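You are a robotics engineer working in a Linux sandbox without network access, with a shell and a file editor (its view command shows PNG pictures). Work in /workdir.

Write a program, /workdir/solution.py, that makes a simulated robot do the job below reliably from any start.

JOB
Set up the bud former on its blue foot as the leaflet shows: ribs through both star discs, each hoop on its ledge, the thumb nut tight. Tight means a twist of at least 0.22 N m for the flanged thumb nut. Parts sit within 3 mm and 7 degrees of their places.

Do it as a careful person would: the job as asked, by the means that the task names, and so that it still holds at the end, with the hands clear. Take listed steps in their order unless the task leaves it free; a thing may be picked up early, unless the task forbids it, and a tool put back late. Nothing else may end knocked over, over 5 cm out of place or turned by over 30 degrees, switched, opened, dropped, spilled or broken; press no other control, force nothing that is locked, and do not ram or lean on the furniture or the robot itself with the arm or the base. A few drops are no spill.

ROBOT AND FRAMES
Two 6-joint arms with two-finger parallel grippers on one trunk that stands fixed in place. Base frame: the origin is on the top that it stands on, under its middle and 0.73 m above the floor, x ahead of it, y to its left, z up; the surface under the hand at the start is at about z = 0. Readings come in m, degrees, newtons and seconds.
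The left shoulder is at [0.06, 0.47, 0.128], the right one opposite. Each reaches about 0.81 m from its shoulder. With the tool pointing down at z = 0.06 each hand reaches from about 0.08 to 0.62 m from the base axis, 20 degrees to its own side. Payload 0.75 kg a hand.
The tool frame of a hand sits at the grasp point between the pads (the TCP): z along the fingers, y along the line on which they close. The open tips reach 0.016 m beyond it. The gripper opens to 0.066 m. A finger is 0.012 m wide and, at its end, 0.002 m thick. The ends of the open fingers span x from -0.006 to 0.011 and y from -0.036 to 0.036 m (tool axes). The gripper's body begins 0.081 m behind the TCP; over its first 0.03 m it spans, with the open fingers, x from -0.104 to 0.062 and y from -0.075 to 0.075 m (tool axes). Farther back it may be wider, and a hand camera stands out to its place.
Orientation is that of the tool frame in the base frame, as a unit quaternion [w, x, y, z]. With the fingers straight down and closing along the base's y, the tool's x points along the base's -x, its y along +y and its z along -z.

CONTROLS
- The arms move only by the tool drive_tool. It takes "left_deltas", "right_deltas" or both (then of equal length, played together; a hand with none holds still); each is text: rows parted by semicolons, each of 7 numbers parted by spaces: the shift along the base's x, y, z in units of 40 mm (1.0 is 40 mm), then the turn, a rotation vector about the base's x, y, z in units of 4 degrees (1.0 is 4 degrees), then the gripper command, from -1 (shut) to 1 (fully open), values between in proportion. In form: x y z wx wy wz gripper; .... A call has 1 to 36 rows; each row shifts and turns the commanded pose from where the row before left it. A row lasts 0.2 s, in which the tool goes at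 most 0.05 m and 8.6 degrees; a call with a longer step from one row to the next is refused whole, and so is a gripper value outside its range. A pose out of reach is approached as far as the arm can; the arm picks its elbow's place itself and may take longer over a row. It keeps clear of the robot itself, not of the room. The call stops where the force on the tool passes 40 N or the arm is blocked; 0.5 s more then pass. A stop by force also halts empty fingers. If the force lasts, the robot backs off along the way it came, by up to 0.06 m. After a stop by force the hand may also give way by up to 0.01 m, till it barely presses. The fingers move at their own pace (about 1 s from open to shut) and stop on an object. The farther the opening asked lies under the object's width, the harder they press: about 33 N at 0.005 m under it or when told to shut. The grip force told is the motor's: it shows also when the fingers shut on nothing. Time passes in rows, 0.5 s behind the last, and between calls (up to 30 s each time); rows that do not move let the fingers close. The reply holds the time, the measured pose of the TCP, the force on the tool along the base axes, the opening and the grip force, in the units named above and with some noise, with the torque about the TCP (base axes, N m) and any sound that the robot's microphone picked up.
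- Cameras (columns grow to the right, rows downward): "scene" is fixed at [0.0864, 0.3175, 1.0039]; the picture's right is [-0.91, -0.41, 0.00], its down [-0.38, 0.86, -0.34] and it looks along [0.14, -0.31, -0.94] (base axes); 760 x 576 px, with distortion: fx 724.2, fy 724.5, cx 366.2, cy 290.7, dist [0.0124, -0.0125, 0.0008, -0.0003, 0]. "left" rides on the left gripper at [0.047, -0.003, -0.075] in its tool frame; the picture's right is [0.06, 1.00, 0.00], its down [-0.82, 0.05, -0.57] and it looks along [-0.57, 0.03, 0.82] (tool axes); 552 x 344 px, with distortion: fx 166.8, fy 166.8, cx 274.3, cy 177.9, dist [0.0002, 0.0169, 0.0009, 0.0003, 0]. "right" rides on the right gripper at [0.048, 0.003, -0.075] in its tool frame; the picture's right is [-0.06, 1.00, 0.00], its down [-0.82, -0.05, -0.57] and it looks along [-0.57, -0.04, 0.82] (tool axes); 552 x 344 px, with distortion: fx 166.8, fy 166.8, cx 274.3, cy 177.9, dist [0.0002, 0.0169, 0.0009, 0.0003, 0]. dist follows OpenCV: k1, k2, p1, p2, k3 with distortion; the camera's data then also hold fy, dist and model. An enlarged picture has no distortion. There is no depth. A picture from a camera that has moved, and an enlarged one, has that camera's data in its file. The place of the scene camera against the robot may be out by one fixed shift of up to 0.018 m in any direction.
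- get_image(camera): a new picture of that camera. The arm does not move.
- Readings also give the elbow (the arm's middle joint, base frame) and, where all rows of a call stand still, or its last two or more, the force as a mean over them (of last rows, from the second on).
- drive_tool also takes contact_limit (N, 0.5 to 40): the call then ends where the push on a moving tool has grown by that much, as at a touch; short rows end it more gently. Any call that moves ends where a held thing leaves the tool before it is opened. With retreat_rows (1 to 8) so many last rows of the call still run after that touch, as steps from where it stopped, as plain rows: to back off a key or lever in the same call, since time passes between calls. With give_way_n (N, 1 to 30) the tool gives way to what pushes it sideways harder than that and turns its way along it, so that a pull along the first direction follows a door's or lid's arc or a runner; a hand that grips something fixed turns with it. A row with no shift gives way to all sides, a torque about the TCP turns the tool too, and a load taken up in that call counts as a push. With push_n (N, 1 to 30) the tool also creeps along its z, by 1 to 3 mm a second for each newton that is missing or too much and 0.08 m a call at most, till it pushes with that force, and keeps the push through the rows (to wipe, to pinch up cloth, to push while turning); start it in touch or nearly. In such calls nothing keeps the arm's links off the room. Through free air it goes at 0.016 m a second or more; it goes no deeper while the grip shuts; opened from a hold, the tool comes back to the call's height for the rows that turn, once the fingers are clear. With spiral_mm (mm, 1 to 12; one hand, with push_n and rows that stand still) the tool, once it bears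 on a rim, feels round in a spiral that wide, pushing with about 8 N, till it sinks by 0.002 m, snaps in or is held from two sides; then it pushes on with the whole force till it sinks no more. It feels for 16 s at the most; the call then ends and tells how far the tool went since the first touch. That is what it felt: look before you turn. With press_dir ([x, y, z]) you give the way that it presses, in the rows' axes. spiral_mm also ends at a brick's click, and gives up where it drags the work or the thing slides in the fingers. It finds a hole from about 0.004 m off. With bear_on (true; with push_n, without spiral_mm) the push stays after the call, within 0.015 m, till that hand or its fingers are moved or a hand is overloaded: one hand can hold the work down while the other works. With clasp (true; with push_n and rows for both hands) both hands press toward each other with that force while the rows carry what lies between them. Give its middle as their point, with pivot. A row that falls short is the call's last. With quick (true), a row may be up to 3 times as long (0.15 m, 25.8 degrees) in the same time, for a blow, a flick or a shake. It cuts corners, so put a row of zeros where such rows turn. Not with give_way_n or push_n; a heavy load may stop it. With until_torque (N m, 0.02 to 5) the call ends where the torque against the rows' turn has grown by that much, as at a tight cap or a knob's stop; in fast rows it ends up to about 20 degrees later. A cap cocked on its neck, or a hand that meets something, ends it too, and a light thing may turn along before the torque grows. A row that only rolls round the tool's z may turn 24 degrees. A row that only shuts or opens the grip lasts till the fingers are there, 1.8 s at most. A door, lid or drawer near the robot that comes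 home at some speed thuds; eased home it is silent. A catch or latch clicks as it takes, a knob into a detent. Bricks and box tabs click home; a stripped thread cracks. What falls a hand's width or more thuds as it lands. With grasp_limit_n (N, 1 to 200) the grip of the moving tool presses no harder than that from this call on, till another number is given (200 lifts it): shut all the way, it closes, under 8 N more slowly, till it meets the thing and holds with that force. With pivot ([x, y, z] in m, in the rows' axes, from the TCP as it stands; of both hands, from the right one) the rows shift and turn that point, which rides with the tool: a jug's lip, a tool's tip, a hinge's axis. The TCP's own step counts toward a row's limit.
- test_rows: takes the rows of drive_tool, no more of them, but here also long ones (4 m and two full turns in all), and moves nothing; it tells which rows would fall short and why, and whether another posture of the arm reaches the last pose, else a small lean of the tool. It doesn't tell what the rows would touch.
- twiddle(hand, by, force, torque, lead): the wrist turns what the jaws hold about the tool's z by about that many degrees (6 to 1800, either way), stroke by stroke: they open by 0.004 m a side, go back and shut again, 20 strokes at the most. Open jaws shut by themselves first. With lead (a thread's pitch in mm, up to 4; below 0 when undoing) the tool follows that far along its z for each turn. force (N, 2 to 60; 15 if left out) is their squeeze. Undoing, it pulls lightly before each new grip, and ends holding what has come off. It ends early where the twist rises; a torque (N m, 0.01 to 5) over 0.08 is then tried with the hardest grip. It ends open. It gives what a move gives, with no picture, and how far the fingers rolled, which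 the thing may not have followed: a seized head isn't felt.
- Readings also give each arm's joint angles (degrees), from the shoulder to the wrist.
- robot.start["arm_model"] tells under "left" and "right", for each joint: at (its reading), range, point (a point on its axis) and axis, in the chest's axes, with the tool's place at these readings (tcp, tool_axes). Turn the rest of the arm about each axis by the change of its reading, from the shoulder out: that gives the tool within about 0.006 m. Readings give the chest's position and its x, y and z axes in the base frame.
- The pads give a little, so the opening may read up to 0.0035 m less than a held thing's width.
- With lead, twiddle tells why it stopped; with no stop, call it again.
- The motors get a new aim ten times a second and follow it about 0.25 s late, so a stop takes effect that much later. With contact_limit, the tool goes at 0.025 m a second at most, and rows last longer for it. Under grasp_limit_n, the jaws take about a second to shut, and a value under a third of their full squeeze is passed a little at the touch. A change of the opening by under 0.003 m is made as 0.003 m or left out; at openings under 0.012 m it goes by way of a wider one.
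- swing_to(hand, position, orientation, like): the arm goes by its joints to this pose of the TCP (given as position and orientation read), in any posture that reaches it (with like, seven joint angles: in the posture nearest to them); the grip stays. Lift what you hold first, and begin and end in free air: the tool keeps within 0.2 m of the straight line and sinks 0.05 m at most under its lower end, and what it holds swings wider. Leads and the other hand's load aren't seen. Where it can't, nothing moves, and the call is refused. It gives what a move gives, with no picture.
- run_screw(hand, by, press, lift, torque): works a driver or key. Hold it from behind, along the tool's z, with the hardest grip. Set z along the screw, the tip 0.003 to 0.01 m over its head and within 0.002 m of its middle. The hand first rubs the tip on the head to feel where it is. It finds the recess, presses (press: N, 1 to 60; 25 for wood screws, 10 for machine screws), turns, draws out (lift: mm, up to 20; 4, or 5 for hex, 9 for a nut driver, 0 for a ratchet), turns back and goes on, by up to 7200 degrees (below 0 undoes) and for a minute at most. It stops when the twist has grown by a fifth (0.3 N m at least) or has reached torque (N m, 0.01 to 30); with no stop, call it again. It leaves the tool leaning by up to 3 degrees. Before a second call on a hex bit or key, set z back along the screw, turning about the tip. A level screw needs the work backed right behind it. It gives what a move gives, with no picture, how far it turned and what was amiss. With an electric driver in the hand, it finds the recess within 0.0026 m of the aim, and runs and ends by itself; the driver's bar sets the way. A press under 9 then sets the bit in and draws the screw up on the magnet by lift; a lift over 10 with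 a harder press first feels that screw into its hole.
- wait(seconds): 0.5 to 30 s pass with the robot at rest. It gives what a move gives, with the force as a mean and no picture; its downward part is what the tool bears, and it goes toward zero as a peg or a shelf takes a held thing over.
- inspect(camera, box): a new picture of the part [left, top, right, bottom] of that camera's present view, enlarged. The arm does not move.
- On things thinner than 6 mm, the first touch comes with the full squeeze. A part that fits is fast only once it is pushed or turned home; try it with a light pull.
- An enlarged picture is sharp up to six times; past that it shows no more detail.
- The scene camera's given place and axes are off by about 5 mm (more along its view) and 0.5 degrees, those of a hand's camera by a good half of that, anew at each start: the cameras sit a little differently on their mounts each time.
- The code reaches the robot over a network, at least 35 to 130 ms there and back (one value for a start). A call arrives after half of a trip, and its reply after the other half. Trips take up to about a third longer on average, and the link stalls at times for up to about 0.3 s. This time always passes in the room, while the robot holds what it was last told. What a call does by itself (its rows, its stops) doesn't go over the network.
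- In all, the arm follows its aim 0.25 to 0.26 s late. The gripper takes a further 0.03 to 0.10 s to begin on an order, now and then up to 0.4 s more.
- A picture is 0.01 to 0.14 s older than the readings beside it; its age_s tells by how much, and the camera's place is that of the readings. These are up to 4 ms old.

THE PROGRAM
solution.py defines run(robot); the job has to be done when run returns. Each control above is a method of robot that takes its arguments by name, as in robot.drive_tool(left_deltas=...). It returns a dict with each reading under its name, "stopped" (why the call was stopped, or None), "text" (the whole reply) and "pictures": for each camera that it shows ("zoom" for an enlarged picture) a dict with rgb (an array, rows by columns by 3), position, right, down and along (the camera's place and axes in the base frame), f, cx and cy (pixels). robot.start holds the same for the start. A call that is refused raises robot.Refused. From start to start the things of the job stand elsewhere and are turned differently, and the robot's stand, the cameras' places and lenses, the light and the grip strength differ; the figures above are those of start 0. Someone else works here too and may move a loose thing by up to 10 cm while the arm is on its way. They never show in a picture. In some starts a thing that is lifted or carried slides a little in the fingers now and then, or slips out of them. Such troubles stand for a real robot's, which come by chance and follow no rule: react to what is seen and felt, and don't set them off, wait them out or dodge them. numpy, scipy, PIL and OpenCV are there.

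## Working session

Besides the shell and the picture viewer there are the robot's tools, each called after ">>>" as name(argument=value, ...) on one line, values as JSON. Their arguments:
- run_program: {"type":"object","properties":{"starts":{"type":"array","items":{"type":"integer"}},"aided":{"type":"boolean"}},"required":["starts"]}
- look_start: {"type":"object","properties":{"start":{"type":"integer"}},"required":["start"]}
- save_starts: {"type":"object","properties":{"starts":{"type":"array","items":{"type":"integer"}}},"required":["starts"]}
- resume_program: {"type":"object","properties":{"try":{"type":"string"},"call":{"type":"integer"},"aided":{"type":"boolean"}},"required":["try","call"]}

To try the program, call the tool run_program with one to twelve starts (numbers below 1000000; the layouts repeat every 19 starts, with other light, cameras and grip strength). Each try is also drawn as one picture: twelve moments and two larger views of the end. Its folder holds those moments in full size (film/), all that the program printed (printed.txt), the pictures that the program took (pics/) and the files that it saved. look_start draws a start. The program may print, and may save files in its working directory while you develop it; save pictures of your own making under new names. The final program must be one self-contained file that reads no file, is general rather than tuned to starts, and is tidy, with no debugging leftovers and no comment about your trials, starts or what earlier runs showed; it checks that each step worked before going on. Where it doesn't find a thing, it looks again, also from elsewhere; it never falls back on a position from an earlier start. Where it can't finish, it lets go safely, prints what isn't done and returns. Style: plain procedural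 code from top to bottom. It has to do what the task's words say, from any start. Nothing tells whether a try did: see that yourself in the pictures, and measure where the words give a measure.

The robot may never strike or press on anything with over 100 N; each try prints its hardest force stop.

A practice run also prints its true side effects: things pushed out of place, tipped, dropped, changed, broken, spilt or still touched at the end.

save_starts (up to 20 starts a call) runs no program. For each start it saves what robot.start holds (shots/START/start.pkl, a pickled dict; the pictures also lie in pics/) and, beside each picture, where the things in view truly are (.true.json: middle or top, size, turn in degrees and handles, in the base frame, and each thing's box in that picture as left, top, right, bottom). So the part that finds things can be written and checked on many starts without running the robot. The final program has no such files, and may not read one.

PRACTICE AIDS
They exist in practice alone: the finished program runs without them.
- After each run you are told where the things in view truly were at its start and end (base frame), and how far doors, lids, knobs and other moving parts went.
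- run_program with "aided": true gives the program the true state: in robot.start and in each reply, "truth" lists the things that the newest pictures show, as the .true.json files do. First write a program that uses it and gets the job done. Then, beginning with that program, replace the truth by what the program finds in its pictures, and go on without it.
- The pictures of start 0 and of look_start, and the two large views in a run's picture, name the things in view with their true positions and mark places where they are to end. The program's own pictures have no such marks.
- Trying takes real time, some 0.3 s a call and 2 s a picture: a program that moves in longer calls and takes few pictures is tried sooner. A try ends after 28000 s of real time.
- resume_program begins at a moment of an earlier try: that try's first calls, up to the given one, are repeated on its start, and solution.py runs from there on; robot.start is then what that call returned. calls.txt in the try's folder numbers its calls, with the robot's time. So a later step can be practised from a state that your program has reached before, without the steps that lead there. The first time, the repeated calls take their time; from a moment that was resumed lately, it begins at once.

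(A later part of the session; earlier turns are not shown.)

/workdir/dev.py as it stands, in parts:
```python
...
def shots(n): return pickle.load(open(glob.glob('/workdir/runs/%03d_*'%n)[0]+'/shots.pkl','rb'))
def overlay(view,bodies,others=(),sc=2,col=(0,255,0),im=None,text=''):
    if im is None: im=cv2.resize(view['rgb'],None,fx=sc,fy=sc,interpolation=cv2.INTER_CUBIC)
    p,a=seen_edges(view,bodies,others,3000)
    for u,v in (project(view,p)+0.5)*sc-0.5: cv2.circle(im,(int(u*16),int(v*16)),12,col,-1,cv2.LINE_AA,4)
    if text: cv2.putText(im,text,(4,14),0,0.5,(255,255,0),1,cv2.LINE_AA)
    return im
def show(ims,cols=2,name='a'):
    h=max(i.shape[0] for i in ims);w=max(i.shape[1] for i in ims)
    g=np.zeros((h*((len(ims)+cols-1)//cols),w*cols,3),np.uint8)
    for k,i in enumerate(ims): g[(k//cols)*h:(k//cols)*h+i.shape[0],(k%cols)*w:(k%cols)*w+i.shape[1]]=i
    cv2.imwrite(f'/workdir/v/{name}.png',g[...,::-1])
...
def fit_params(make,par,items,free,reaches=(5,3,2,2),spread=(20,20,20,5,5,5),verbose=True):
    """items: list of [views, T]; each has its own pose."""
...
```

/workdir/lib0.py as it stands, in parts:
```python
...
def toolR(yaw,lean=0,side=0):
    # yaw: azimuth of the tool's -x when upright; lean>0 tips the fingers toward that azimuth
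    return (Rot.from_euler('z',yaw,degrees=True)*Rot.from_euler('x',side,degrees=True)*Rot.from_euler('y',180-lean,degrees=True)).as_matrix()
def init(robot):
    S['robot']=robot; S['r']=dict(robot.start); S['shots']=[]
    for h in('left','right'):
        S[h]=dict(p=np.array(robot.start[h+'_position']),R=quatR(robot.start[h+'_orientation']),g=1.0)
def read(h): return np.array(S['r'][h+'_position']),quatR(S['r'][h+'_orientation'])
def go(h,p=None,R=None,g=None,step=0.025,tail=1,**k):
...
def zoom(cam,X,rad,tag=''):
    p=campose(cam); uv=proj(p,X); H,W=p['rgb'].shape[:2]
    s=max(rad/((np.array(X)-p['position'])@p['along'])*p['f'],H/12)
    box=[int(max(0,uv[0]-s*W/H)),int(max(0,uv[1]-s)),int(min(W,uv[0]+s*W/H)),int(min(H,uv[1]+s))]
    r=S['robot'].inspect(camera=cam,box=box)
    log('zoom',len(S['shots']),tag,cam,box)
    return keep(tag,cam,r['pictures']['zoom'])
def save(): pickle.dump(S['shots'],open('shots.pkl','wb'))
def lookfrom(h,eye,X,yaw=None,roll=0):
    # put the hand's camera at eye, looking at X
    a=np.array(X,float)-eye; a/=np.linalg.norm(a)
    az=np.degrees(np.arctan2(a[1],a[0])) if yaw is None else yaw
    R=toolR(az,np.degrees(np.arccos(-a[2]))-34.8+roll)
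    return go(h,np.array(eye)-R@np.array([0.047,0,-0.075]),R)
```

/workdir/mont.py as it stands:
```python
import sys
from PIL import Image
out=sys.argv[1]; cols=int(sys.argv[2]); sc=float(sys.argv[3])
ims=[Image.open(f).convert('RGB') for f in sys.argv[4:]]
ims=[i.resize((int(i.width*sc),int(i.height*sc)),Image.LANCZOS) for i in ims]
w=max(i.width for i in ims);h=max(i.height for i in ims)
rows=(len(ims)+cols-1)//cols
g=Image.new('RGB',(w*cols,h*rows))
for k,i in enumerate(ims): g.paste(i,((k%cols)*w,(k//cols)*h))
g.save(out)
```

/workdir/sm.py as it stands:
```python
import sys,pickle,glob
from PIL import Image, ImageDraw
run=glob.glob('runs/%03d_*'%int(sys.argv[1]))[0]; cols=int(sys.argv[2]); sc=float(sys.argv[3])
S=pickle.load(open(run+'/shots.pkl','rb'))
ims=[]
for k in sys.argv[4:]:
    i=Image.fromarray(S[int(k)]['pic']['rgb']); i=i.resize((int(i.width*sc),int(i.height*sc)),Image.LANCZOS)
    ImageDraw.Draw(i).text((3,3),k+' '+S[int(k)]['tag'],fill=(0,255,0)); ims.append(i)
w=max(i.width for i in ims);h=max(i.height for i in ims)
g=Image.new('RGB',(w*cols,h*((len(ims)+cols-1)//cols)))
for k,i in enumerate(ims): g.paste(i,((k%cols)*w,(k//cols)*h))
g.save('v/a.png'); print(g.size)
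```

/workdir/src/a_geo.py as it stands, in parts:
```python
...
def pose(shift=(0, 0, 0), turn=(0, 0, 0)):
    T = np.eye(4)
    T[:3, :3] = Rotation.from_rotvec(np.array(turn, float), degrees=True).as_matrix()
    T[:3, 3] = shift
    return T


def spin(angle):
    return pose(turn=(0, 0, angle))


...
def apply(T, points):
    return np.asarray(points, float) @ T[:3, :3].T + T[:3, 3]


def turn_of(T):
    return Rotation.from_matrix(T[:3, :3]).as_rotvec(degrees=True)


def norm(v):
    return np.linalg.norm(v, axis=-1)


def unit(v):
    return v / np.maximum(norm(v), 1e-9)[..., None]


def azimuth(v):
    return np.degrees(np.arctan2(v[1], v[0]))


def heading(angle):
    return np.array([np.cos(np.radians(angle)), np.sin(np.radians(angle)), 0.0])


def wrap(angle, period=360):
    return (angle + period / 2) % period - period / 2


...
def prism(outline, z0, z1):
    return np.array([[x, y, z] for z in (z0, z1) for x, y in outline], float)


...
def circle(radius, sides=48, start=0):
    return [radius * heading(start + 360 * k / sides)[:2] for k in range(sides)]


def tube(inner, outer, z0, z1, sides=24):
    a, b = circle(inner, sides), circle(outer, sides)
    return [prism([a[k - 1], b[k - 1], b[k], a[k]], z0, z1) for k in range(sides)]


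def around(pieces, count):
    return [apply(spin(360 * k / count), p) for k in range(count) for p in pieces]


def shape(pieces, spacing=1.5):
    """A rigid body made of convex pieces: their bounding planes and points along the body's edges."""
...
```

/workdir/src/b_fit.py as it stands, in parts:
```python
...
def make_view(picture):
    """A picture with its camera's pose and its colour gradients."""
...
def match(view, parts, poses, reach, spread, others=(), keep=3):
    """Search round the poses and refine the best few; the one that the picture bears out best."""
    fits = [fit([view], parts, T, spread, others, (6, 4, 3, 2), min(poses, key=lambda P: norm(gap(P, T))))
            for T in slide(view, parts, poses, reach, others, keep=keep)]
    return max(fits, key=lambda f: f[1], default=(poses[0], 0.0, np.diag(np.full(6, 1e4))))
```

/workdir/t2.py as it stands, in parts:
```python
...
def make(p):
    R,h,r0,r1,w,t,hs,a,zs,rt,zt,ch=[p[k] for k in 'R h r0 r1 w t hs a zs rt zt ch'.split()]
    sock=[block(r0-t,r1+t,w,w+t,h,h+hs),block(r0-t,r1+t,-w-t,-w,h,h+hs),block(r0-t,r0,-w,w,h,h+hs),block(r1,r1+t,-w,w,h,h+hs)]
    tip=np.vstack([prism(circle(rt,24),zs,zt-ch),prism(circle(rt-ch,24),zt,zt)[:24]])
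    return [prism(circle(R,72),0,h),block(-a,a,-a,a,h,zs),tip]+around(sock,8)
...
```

View /workdir/v/a.png

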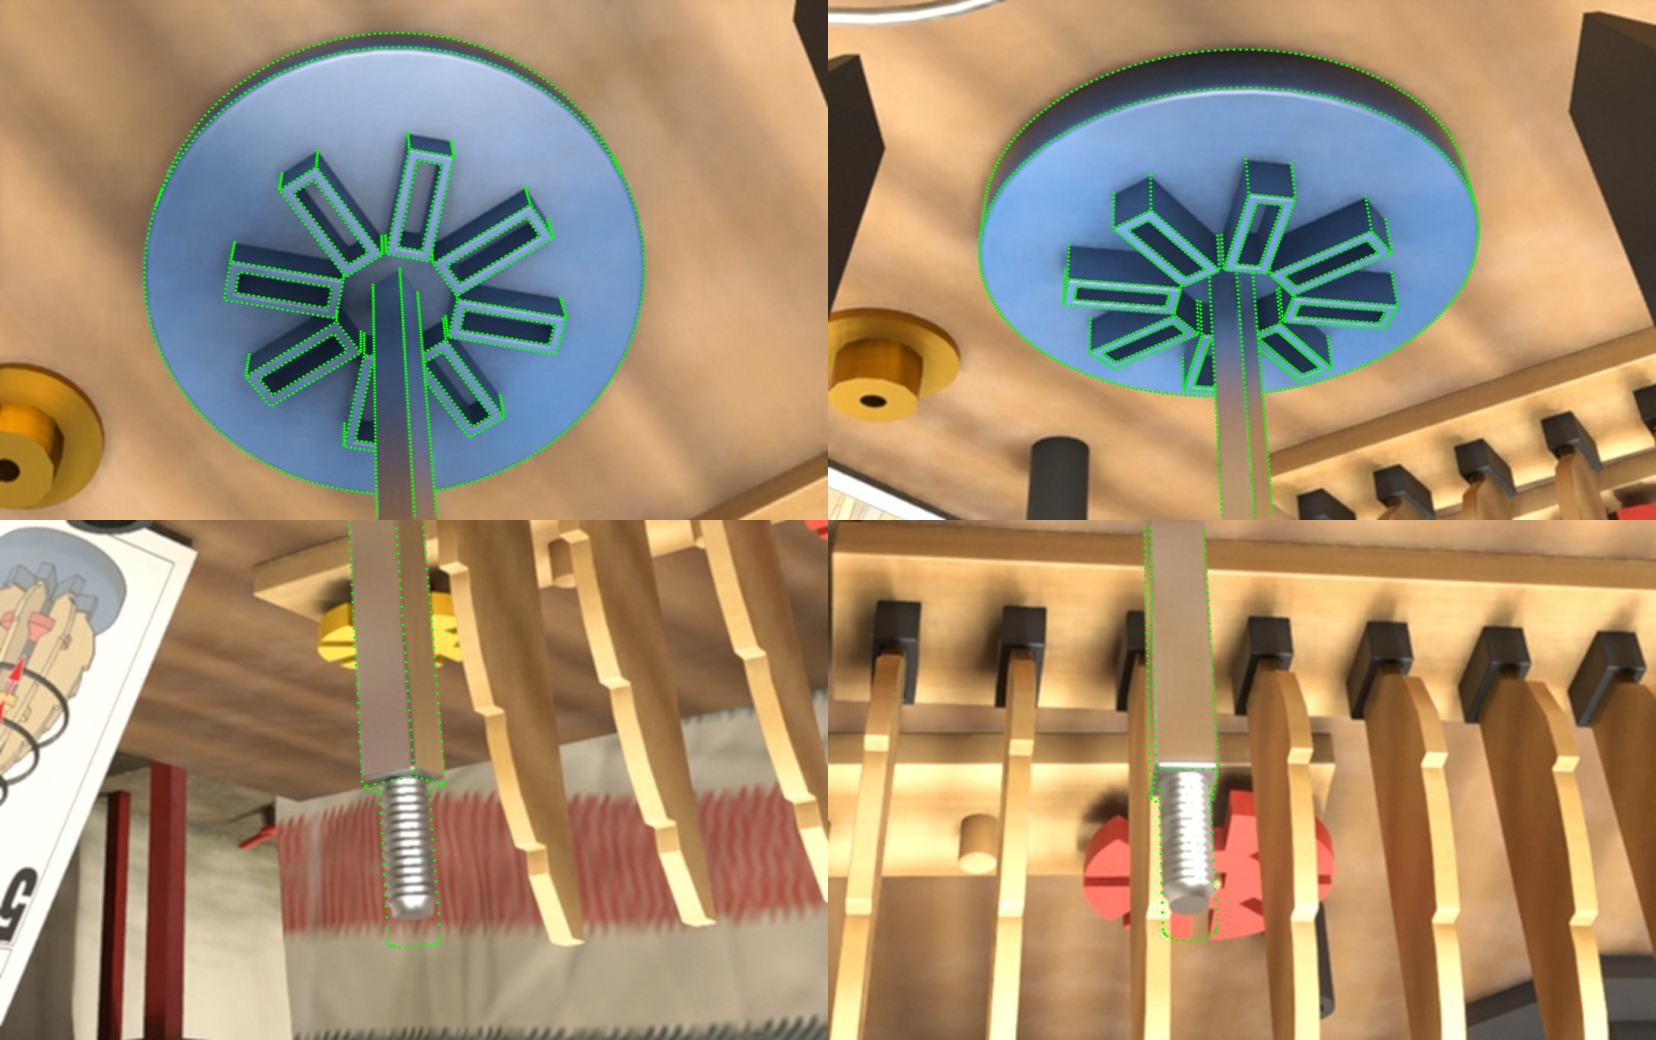

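```bash
cd /workdir; cat > exp.py <<'EOF'
def orbit(h,X,az,tilt,dist,rad,tag,roll=-8):
    X=np.array(X); a=np.array([np.cos(np.radians(az))*np.sin(np.radians(tilt)),np.sin(np.radians(az))*np.sin(np.radians(tilt)),-np.cos(np.radians(tilt))])
    lookfrom(h,X-a*dist,X,roll=roll); zoom(h,X,rad,tag)
def run(robot):
    init(robot)
    go('right',[0.25,-0.3,0.28]); go('left',[0.30,0.30,0.27])
    W=[0.278,0.245,0.028]; N=[0.483,0.25,0.028]; SS=[0.233,0.332,0.018]
    orbit('left',W,0,25,0.2,0.058,'wide'); orbit('left',W,-30,45,0.19,0.058,'wide')
    orbit('left',N,-20,25,0.17,0.048,'narrow'); orbit('left',N,0,55,0.19,0.048,'narrow')
    orbit('left',SS,-20,20,0.18,0.04,'short');orbit('left',SS,-20,55,0.18,0.04,'short')
    go('left',[0.2,0.30,0.27],toolR(0))
    orbit('left',[0.129,0.134,0.09],-25,60,0.24,0.10,'rib',roll=5)
    orbit('left',[0.129,0.134,0.09],-50,50,0.24,0.10,'rib')
    orbit('left',[0.129,0.134,0.09],-10,45,0.22,0.10,'rib')
    go('left',[0.2,0.30,0.27],toolR(0))
    L=[0.284,-0.223,0.03]; M=[0.441,-0.233,0.03]; NU=[0.454,-0.048,0.01]
    orbit('right',L,40,20,0.25,0.095,'large');orbit('right',L,20,45,0.22,0.095,'large')
    orbit('right',M,30,25,0.22,0.08,'middle')
    go('right',[0.38,-0.2,0.2])
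    orbit('right',NU,50,25,0.18,0.045,'nut');orbit('right',NU,60,55,0.2,0.045,'nut')
    zoom('right',[0.453,0.047,0.026],0.04,'long')
    go('right',[0.35,-0.2,0.25])
    orbit('right',[0.381,0.127,0.09],120,62,0.3,0.10,'rib')
    save()
EOF
cat lib0.py exp.py > solution.py
```

```text
(no output)
```

>>> run_program(starts=[2])

```text
start 2: the program ran to its end; ended at 48 s after 37 calls; force stops 0; side effects: none; picture: runs/005_start2/film.png
truly, at the start (base frame, m): plywood rib middle [0.129, 0.134, 0.082], turned -92.0 degrees; plywood rib middle [0.165, 0.133, 0.082], turned -92.0 degrees; plywood rib middle [0.201, 0.132, 0.082], turned -92.0 degrees; plywood rib middle [0.237, 0.131, 0.082], turned -92.0 degrees; plywood rib middle [0.273, 0.13, 0.082], turned -92.0 degrees; plywood rib middle [0.309, 0.129, 0.082], turned -92.0 degrees; plywood rib middle [0.345, 0.128, 0.082], turned -92.0 degrees; plywood rib middle [0.381, 0.127, 0.082], turned -92.0 degrees; short sleeve middle [0.233, 0.332, 0.018], turned -118.0 degrees; wide star disc middle [0.278, 0.245, 0.028], turned -179.0 degrees; long sleeve middle [0.453, 0.047, 0.026], turned 33.0 degrees; narrow star disc middle [0.483, 0.25, 0.028], turned -179.0 degrees; large former hoop middle [0.284, -0.223, 0.03], turned 176.0 degrees; middle former hoop middle [0.441, -0.233, 0.03], turned 176.0 degrees; small former hoop middle [0.284, -0.223, 0.03], turned 176.0 degrees; flanged thumb nut middle [0.454, -0.048, 0.01], turned -89.0 degrees
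truly, at the end (base frame, m): plywood rib middle [0.129, 0.134, 0.082], turned -92.0 degrees; plywood rib middle [0.165, 0.133, 0.082], turned -92.0 degrees; plywood rib middle [0.201, 0.132, 0.082], turned -92.0 degrees; plywood rib middle [0.237, 0.131, 0.082], turned -92.0 degrees; plywood rib middle [0.273, 0.13, 0.082], turned -92.0 degrees; plywood rib middle [0.309, 0.129, 0.082], turned -92.0 degrees; plywood rib middle [0.345, 0.128, 0.082], turned -92.0 degrees; plywood rib middle [0.381, 0.127, 0.082], turned -92.0 degrees; short sleeve middle [0.233, 0.332, 0.018], turned -118.0 degrees; wide star disc middle [0.278, 0.245, 0.028], turned -179.0 degrees; long sleeve middle [0.453, 0.047, 0.026], turned 33.0 degrees; narrow star disc middle [0.483, 0.25, 0.028], turned -179.0 degrees; large former hoop middle [0.284, -0.223, 0.03], turned 176.0 degrees; middle former hoop middle [0.441, -0.233, 0.03], turned 176.0 degrees; small former hoop middle [0.284, -0.223, 0.03], turned 176.0 degrees; flanged thumb nut middle [0.454, -0.048, 0.01], turned -89.0 degrees
```

```bash
cd /workdir; grep STOP -A3 runs/005*/log.txt; python3 sm.py 5 3 1 0 1 2 3 4 5 6 7 8 9 10 11 12 13 15
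```

```text
STOP clock: 18.3
left_position: [0.1671, 0.3588, 0.0784]
left_orientation: [-0.022, 0.158, 0.987, 0.009]
left_contact_force: [1.0, 6.2, -6.0]
(1656, 1735)
```

View /workdir/v/a.png

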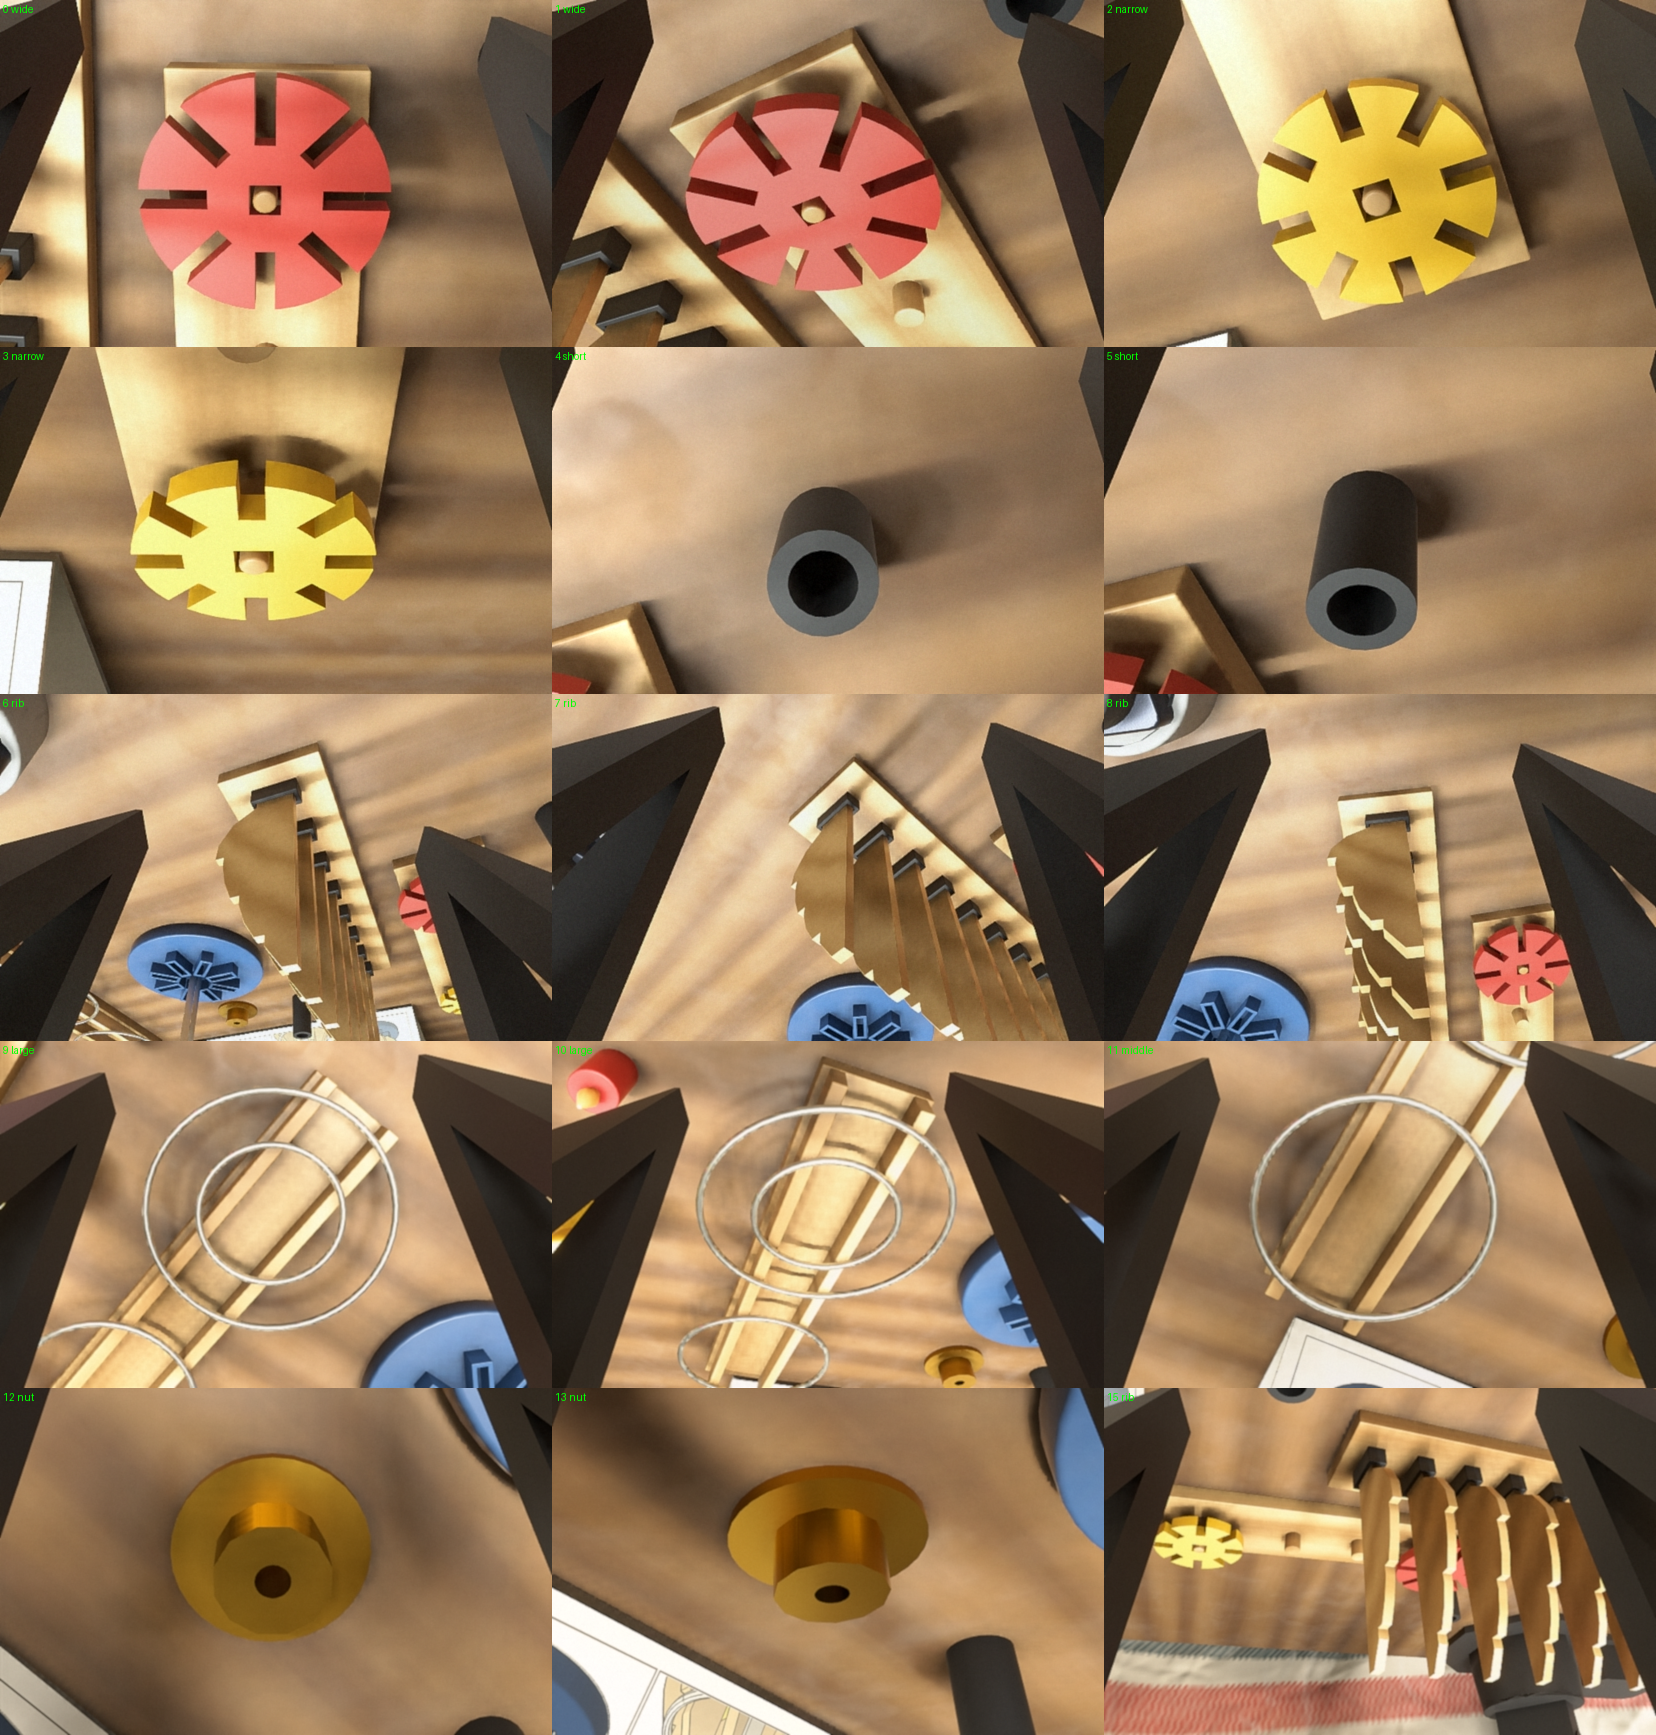

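```bash
cd /workdir; grep STOP -A22 runs/005*/log.txt | grep -v "^right_\|^chest" | cut -c1-250; cat > t3.py <<'EOF'
from dev import *
S=shots(5); I=np.eye(4)
V=lambda k:make_view(S[k]['pic'])
def star(p):
    R,rs,w,h=p['R'],p['rs'],p['w'],p['h']
    a=np.degrees(np.arcsin(w/R))
    b=(rs,w); b2=apply(spin(45),[rs,-w,0])[:2]
    tooth=prism([b]+[R*heading(t)[:2] for t in np.linspace(a,45-a,6)]+[b2],0,p['t'])
    core=prism([(h,-h),b2*[1,-1]*1.0,(rs,-w),b,b2,(h,h),rs*heading(45)[:2],rs*heading(-45)[:2]],0,p['t'])
    return around([tooth],8)+around([core],4)
def sleeve(p): return tube(p['ri'],p['R'],0,p['H'],32)
def nut(p): return [prism(circle(p['R'],32),0,p['h'])]+tube(p['ri'],p['rk'],p['h'],p['H'],12)
def hoop(p):
    ring=[[p['R']+p['w']*np.cos(a),0,p['w']*np.sin(a)] for a in np.arange(12)*np.pi/6]
    return around([np.vstack([ring,apply(spin(7.5),ring)])],48)
ims=[]
def do(make,par,ks,P,yaws,free,reach=40):
    body=shape(make(par)); items=[]
    for k in ks:
        v=V(k); T,sh,C=match(v,[(body,I)],[pose(P,(0,0,y)) for y in yaws],reach,(15,15,15,2,2,5)); items.append([[v],T])
    par=fit_params(make,par,items,free,reaches=(8,5,3,2,2),verbose=False,spread=(15,15,15,2,2,5)); print({k:round(float(v),2) for k,v in par.items()})
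    body=shape(make(par))
    for vv,T in items: print('   ',T[:3,3]-P,turn_of(T),fit(vv,[(body,I)],T,(1,1,1,1,1,1))[1])
    ims.append(overlay(items[-1][0][0],[(body,items[-1][1])],sc=1.4))
do(star,dict(R=42,rs=19.5,w=3.5,h=5.5,t=8),(0,1),(278,245,24),(-3,0,3),['rs','w','h','t'])
do(star,dict(R=33,rs=19.5,w=3.5,h=5.5,t=8),(2,3),(483,250,24),(-3,0,3),['rs','w','h','t'])
do(sleeve,dict(R=12,ri=7.6,H=36),(4,5),(233,332,0),(0,),['ri','H'])
do(nut,dict(R=27,h=4,ri=4.4,rk=15,H=20),(12,13),(454,-48,0),(0,10,20),['h','ri','rk','H'])
do(hoop,dict(R=68.5,w=2),(9,10),(284,-223,30),(0,),['w'])
do(hoop,dict(R=39.5,w=2),(9,10),(284,-223,30),(0,),['w'])
show(ims)
EOF
python3 t3.py
```

```text
STOP clock: 18.3
left_position: [0.1671, 0.3588, 0.0784]
left_orientation: [-0.022, 0.158, 0.987, 0.009]
left_contact_force: [1.0, 6.2, -6.0]
left_torque: [-0.21, -0.27, -0.02]
left_grip_width: 0.0661
left_finger_force: 0.1
left_joint angles: [45.3, -30.8, 0.0, 148.3, 0.7, 65.2, 26.8]
left_elbow: [-0.0119, 0.5431, 0.416]
left hand out of reach, approached as far as the arm can: row 5 (row 5: the arm would meet the robot's body; short by 0.009 m and 6.0 degrees)
left joints allow a turn about the tool's z of: [90.0, -30.0]
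the left upper arm leant on something, up to 124 N
hardest press of base, trunk or arm so far: 123 N
{'R': 42.0, 'rs': 19.32, 'w': 3.39, 'h': 5.29, 't': 7.82}
    [ 7.22 -3.91  1.12] [ 0.05 -1.79  2.41] 0.9678407350689127
    [ 4.33 -7.05  4.9 ] [-0.79 -1.6   2.  ] 0.9665071770334929
{'R': 33.0, 'rs': 19.27, 'w': 3.41, 'h': 5.27, 't': 7.96}
    [ 5.62 -2.8   0.52] [ 0.61 -2.1   2.28] 0.9401544401544402
    [ 3.82 -5.74  6.29] [-0.51 -1.72  1.77] 0.9698924731182795
{'R': 12.0, 'ri': 7.44, 'H': 36.11}
    [ 7.59 -3.12 -0.57] [ 0.43 -2.06  3.84] 0.9461538461538461
    [ 6.8  -5.4   3.13] [-0.27 -1.94 -2.99] 1.0
{'R': 27.0, 'h': 3.76, 'ri': 4.49, 'rk': 15.03, 'H': 19.82}
    [ 1.7  -0.49 -1.25] [-1.21 -0.48  0.63] 0.9703703703703703
    [ 0.63  1.42 -1.32] [-0.99 -0.2  24.06] 0.97165991902834
{'R': 68.5, 'w': 0.95}
    [ 2.74 -3.25  2.24] [-0.86 -0.51 -3.47] 0.9791666666666666
    [ 2.24 -0.87  2.13] [-0.74 -0.98 -3.09] 0.953125
{'R': 39.5, 'w': 1.0}
    [ 2.39 -3.43  3.21] [-0.86 -0.5   3.81] 0.9702380952380952
    [ 1.96 -0.96  2.49] [-0.7  -1.19 -2.48] 0.941717791411043
```

View /workdir/v/a.png

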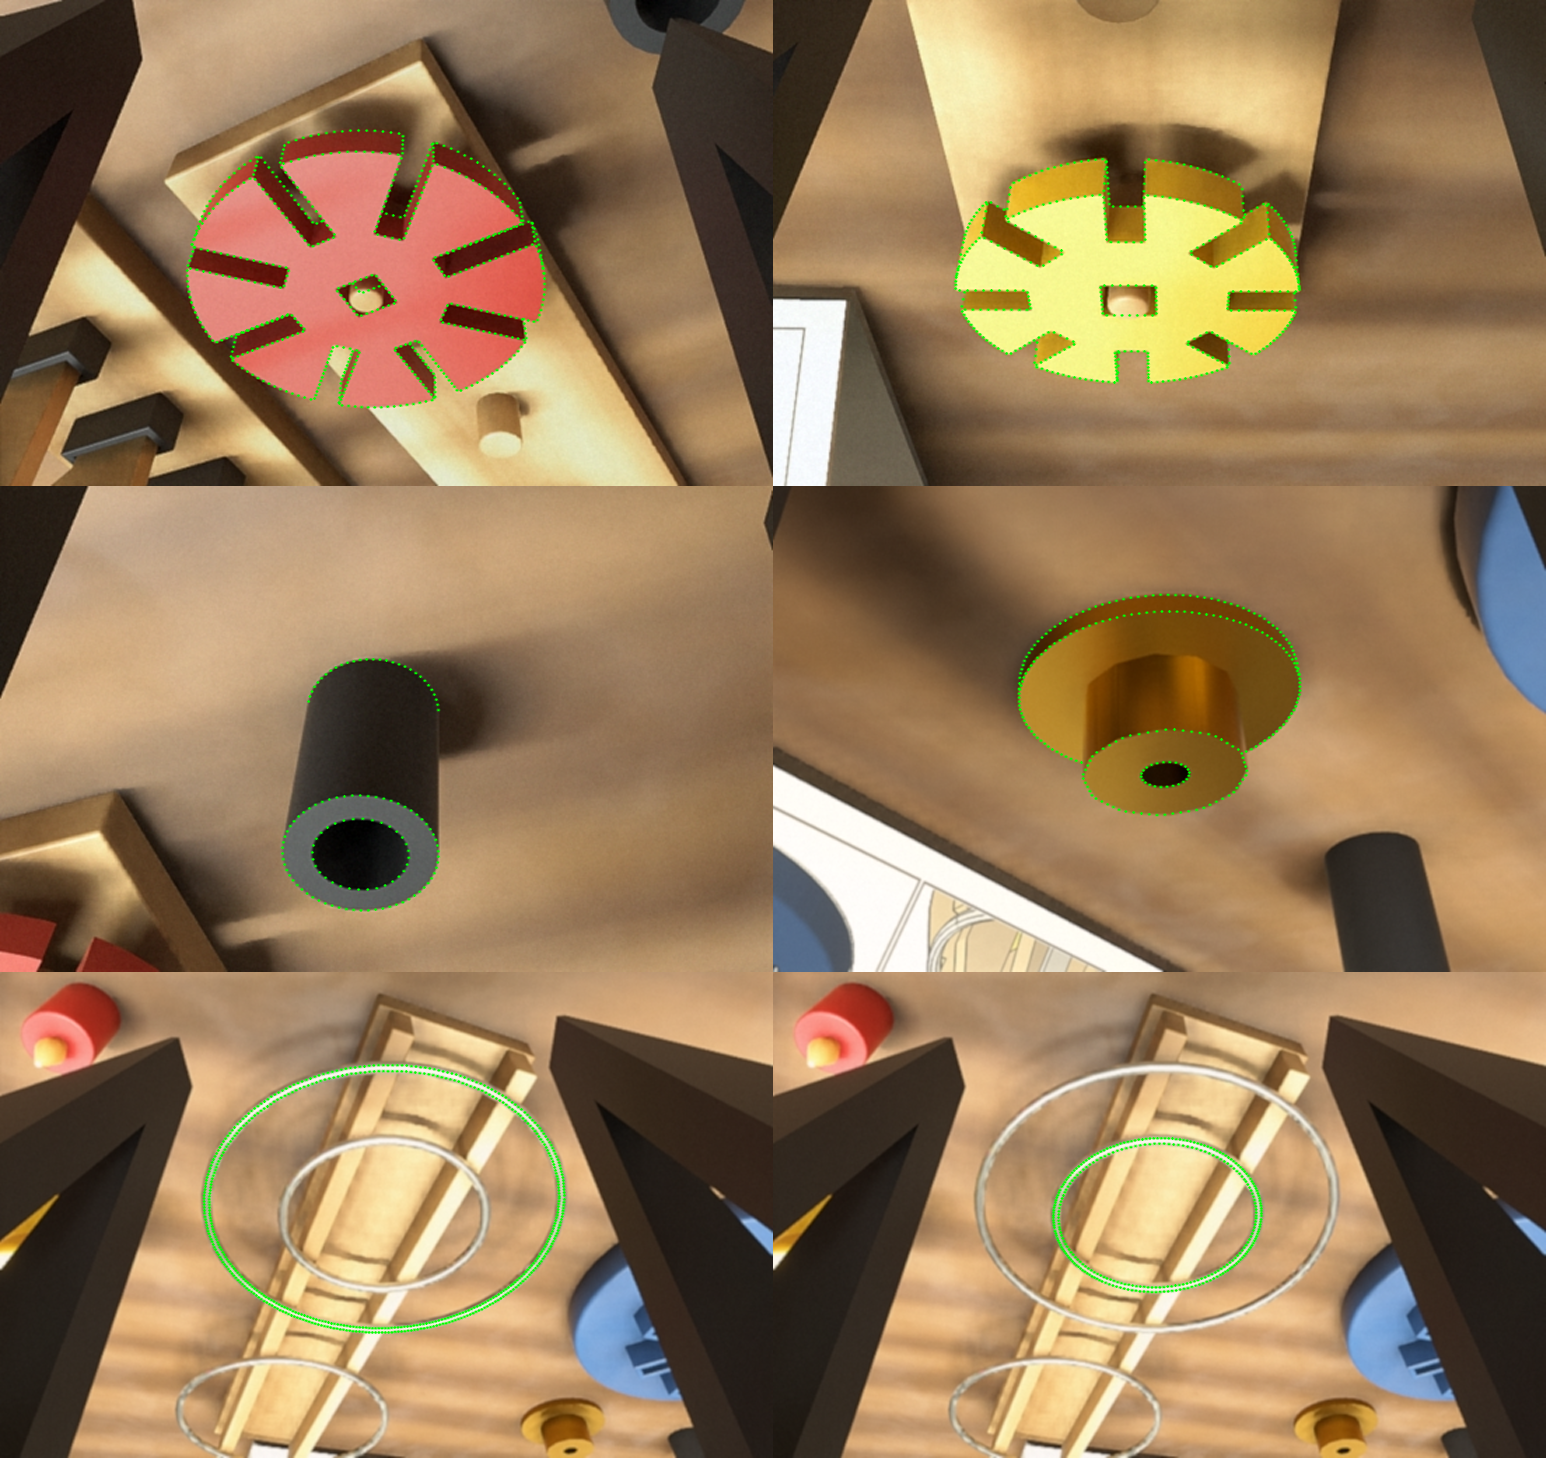

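```bash
cd /workdir; ls runs/005*/film; cat > src/c_arm.py <<'EOF'


# ---------------------------------------------------------------- the arms' geometry

JOINTS = [0, 1, 3, 4, 5, 6]


def make_arm(model, chest):
    """Link lengths and joint conventions of one arm: a waist, two links in its plane and a three-axis wrist."""
    point = np.array(model["point"]) * 1000 + np.array(chest) * 1000
    tcp = np.array(model["tcp"]) * 1000 + np.array(chest) * 1000
    at, axis = np.array(model["at"]), np.array(model["axis"])
    forward = np.cross(axis[1], Z)
    return dict(shoulder=point[1], upper=norm(point[3] - point[1]), fore=norm(point[5] - point[3]),
                hand=norm(tcp - point[5]), sense=axis[0, 2], zero=azimuth(forward) - axis[0, 2] * at[0],
                range=np.array(model["range"])[JOINTS])


def links(arm, q):
    """Poses of the upper arm at the elbow, of the forearm at the wrist, and of the tool, for six joint angles."""
    T = pose(arm["shoulder"], (0, 0, arm["zero"] + arm["sense"] * q[0]))
    elbow = T @ pose(turn=(0, q[1] + 11.23, 0)) @ pose((0, 0, arm["upper"]))
    wrist = elbow @ pose(turn=(0, q[2], 0)) @ pose((0, 0, arm["fore"]), (0, 0, q[3]))
    tool = wrist @ pose(turn=(0, q[4], 0)) @ pose((0, 0, arm["hand"]), (0, 0, arm["sense"] * q[5]))
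    return elbow, wrist, tool
EOF
cat > t4.py <<'EOF'
from dev import *
exec(open('src/c_arm.py').read())
st=pickle.load(open('shots/2/start.pkl','rb'))
for h in ('left','right'):
    m=st['arm_model'][h]; arm=make_arm(m,(0,0,0.128)); print(arm)
    P=np.array(m['point']); print('upper angle',np.degrees(np.arccos(unit(P[3]-P[1])[2])),'fore',np.degrees(np.arccos(unit(P[5]-P[3])[2])),m['at'])
    def fk(q):
        T=np.eye(4); T[:3,:3]=np.array(m['tool_axes']).T; T[:3,3]=np.array(m['tcp'])*1000
        for j in (6,5,4,3,1,0):
            c=P[j]*1000; T=pose(c,unit(np.array(m['axis'][j]))*(q[j]-m['at'][j]))@pose(-c)@T
        T[2,3]+=128; return T
    for s in (shots(4)+shots(5))[::3]:
        r=s['r']; q=r[h+'_joint angles']; o=r[h+'_orientation']
        T=np.eye(4);T[:3,:3]=Rotation.from_quat([*o[1:],o[0]]).as_matrix();T[:3,3]=np.array(r[h+'_position'])*1000
        if s['cam']==h: print(q,gap(fk(q),T))
for i in range(19):
    st=pickle.load(open(f'shots/{i}/start.pkl','rb')); print(st['left_elbow'],end=' ')
EOF
python3 t4.py; python3 mont.py v/a.png 2 0.9 runs/005*/film/04* runs/005*/film/05*
```

```text
00_0s.png
01_7s.png
02_12s.png
03_12s.png
04_18s.png
05_24s.png
06_31s.png
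07_37s.png
08_43s.png
09_43s.png
10_48s.png
11_48s.png
{'shoulder': array([ 60., 470., 128.]), 'upper': np.float64(305.8622075379696), 'fore': np.float64(299.9900498349904), 'hand': np.float64(199.71026513426895), 'sense': np.float64(-1.0), 'zero': np.float64(0.005012620864626172), 'range': array([[-175.,  175.],
       [-104.,   70.],
       [   2.,  178.],
       [-175.,  175.],
       [-105.,  126.],
       [-175.,  175.]])}
upper angle 20.334948674144155 fore 89.40791343621855 [24.43, 9.1, 0.0, 80.31, 0.05, 91.19, 24.35]
[66.0, 39.2, 0.0, 14.7, 1.3, 125.6, -23.1] [-0.28 -0.04 -0.32  0.03 -0.04 -0.02]
[46.3, -5.8, 0.0, 116.9, 12.4, 80.6, 42.9] [-0.05  0.12 -0.21  0.12  0.02  0.05]
[37.6, 8.7, 0.0, 111.7, -9.6, 51.4, 42.7] [-0.06  0.2  -0.27  0.02  0.04  0.09]
[107.3, -15.0, 0.0, 114.0, -15.8, 79.2, 86.0] [-0.01  0.33 -0.13  0.02  0.01  0.1 ]
{'shoulder': array([  60., -470.,  128.]), 'upper': np.float64(305.89061770508755), 'fore': np.float64(300.02303244917715), 'hand': np.float64(199.71544757479325), 'sense': np.float64(1.0), 'zero': np.float64(-0.00308014038169091), 'range': array([[-175.,  175.],
       [-104.,   70.],
       [   2.,  178.],
       [-175.,  175.],
       [-105.,  126.],
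       [-175.,  175.]])}
upper angle 32.32020759164955 fore 84.1652968695417 [52.7, 21.09, 0.0, 63.07, 0.06, 96.54, 52.48]
[58.9, 11.1, 0.0, 68.8, 0.8, 113.0, -0.5] [-0.33 -0.28  0.22 -0.08  0.07 -0.1 ]
[58.9, 11.1, 0.0, 68.8, 0.8, 113.0, -0.5] [-0.33 -0.28  0.22 -0.08  0.07 -0.1 ]
[69.1, 11.6, 0.0, 72.5, 5.8, 100.4, 49.7] [-0.73  0.25  0.16  0.16 -0.06  0.01]
[42.5, 6.6, 0.0, 86.2, 2.6, 88.7, -57.5] [ 0.01  0.39 -0.08  0.11 -0.02  0.05]
[58.1, -15.4, 0.0, 122.4, 2.1, 57.0, -3.0] [-0.1   0.21  0.13 -0.03 -0.02 -0.03]
[58.1, -15.4, 0.0, 122.4, 2.1, 57.0, -3.0] [-0.1   0.21  0.13 -0.03 -0.02 -0.03]
[50.2, -9.5, 0.0, 88.1, 23.4, 75.5, -40.6] [ 0.19 -0.13 -0.7  -0.13  0.03 -0.08]
[50.2, -9.4, 0.0, 88.0, 23.4, 75.5, -40.6] [ 0.05  0.06  0.12  0.05  0.01 -0.  ]
[47.1, -3.0, 0.0, 104.7, 3.5, 100.6, 7.5] [ 0.27 -0.16 -0.05 -0.09  0.03 -0.05]
[46.6, 63.3, 0.0, 15.4, -0.3, 120.6, -3.1] [-0.26  0.03  0.04 -0.1   0.02  0.01]
[39.3, 52.1, 0.0, 16.5, 18.1, 106.7, -65.6] [ 0.09 -0.24  0.65  0.05 -0.03 -0.12]
[0.1009, 0.4381, 0.4299] [0.1309, 0.442, 0.424] [0.157, 0.4261, 0.4149] [0.136, 0.3779, 0.41] [0.089, 0.4481, 0.432] [0.0631, 0.4678, 0.4339] [0.0869, 0.4391, 0.4311] [0.101, 0.4228, 0.4271] [0.1501, 0.4171, 0.416] [0.118, 0.4009, 0.4201] [0.0571, 0.4709, 0.4341] [0.1261, 0.391, 0.4159] [0.0671, 0.4674, 0.4341] [0.0889, 0.4369, 0.431] [0.142, 0.3981, 0.4141] [0.1, 0.424, 0.4281] [0.12, 0.398, 0.4192] [0.092, 0.434, 0.43] [0.1172, 0.403, 0.4209] 
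```

View /workdir/v/a.png

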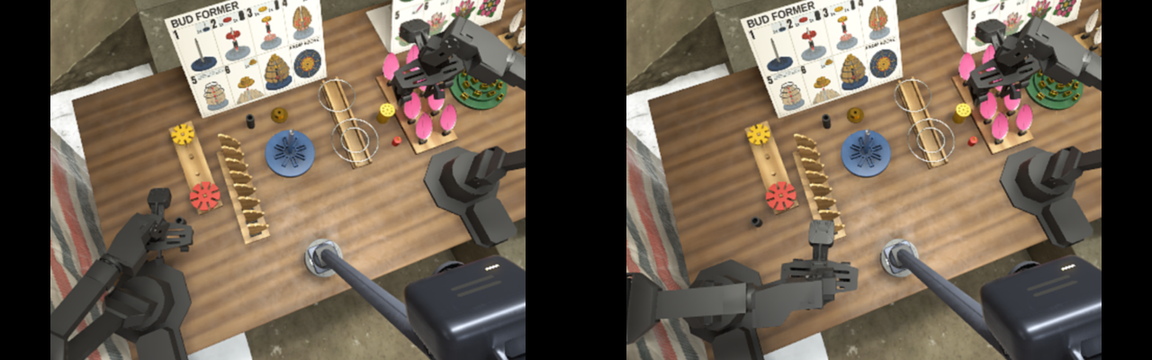

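```bash
cd /workdir; cat >> src/c_arm.py <<'EOF'


def joints_for(arm, T, like):
    """Elbow-up joint angles that put the tool at T, with the wrist nearest to like; None out of reach."""
    d = T[:3, 3] - arm["hand"] * T[:3, 2] - arm["shoulder"]
    a, b, c = arm["upper"], arm["fore"], norm(d)
    if not abs(a - b) < c < a + b:
        return None
    bend = np.degrees(np.arccos((c * c - a * a - b * b) / (2 * a * b)))
    lean = np.degrees(np.arccos(d[2] / c) - np.arccos((a * a + c * c - b * b) / (2 * a * c)))
    W = (spin(azimuth(d)) @ pose(turn=(0, lean + bend, 0)))[:3, :3].T @ T[:3, :3]
    roll, pitch = azimuth(W[:, 2]), np.degrees(np.arccos(np.clip(W[2, 2], -1, 1)))
    twist = azimuth(W[2] * (-1, 1, 0))
    if abs(wrap(roll - like[3])) > 90:
        roll, pitch, twist = roll + 180, -pitch, twist + 180
    return np.array([wrap(azimuth(d) - arm["zero"]) * arm["sense"], lean - 11.23, bend,
                     like[3] + wrap(roll - like[3]), pitch, like[5] + wrap(twist - 180 - like[5])])
EOF
sed -i 's/(0, 0, arm\["sense"\] \* q\[5\]))/(0, 0, q[5] + 180))/' src/c_arm.py
cat > t4.py <<'EOF'
from dev import *
exec(open('src/c_arm.py').read())
st=pickle.load(open('shots/2/start.pkl','rb'))
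for h in ('left','right'):
    m=st['arm_model'][h]; arm=make_arm(m,(0,0,0.128))
    for s in (shots(4)+shots(5))[::5]:
        r=s['r']; q=np.array(r[h+'_joint angles'])[JOINTS]; o=r[h+'_orientation']
        T=np.eye(4);T[:3,:3]=Rotation.from_quat([*o[1:],o[0]]).as_matrix();T[:3,3]=np.array(r[h+'_position'])*1000
        if s['cam']==h: print(h,q,joints_for(arm,T,q),gap(links(arm,q)[2],T))
EOF
python3 t4.py
```

```text
left [ 66.   39.2  14.7   1.3 125.6 -23.1] [  66.06   38.47    4.98   -1.25  124.79 -156.93] [ -3.37 -11.47  46.78  -0.91 -12.15 132.  ]
left [ 37.6   8.7 111.7  -9.6  51.4  42.7] [ 37.59   8.72 100.5    9.65  51.37 137.15] [  89.82   -3.23   49.24    7.94  -15.83 -106.19]
left [ 86.1  -4.7 103.1  11.8  85.7  75.7] [ 86.21  -4.71  91.78 -11.75  85.77 104.2 ] [-78.14 -57.44  51.04 -12.69  26.47 -22.82]
right [ 58.9  11.1  68.8   0.8 113.   -0.5] [  58.89   11.07   57.58    0.85  113.08 -180.34] [  16.48   27.53   46.31  -31.63  -47.78 -170.63]
right [ 69.1  11.6  72.5   5.8 100.4  49.7] [  69.21   11.45   61.44    5.77  100.18 -130.18] [  12.9    35.67   51.98  -27.6   -22.79 -175.3 ]
right [ 42.5   6.6  86.2   2.6  88.7 -57.5] [ 42.5    6.58  75.01   2.71  88.57 122.49] [  34.86   32.41   53.14  -21.84   -8.79 -177.93]
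right [ 58.1 -15.4 122.4   2.1  57.   -3. ] [  58.16  -15.4   111.15    2.04   56.99 -182.83] [  32.16   51.99   61.36   12.54   30.45 -176.69]
right [ 50.2  -9.4  88.   23.4  75.5 -40.6] [  50.17   -9.42   76.79   23.48   75.45 -220.59] [  17.73   21.33   71.78  -13.59   88.95 -150.95]
right [ 42.6  23.8  92.3   4.9  55.1 -19.6] [  42.58   23.67   81.21    4.94   54.94 -199.51] [  51.37   47.18   52.62   -0.78   16.35 -178.6 ]
```

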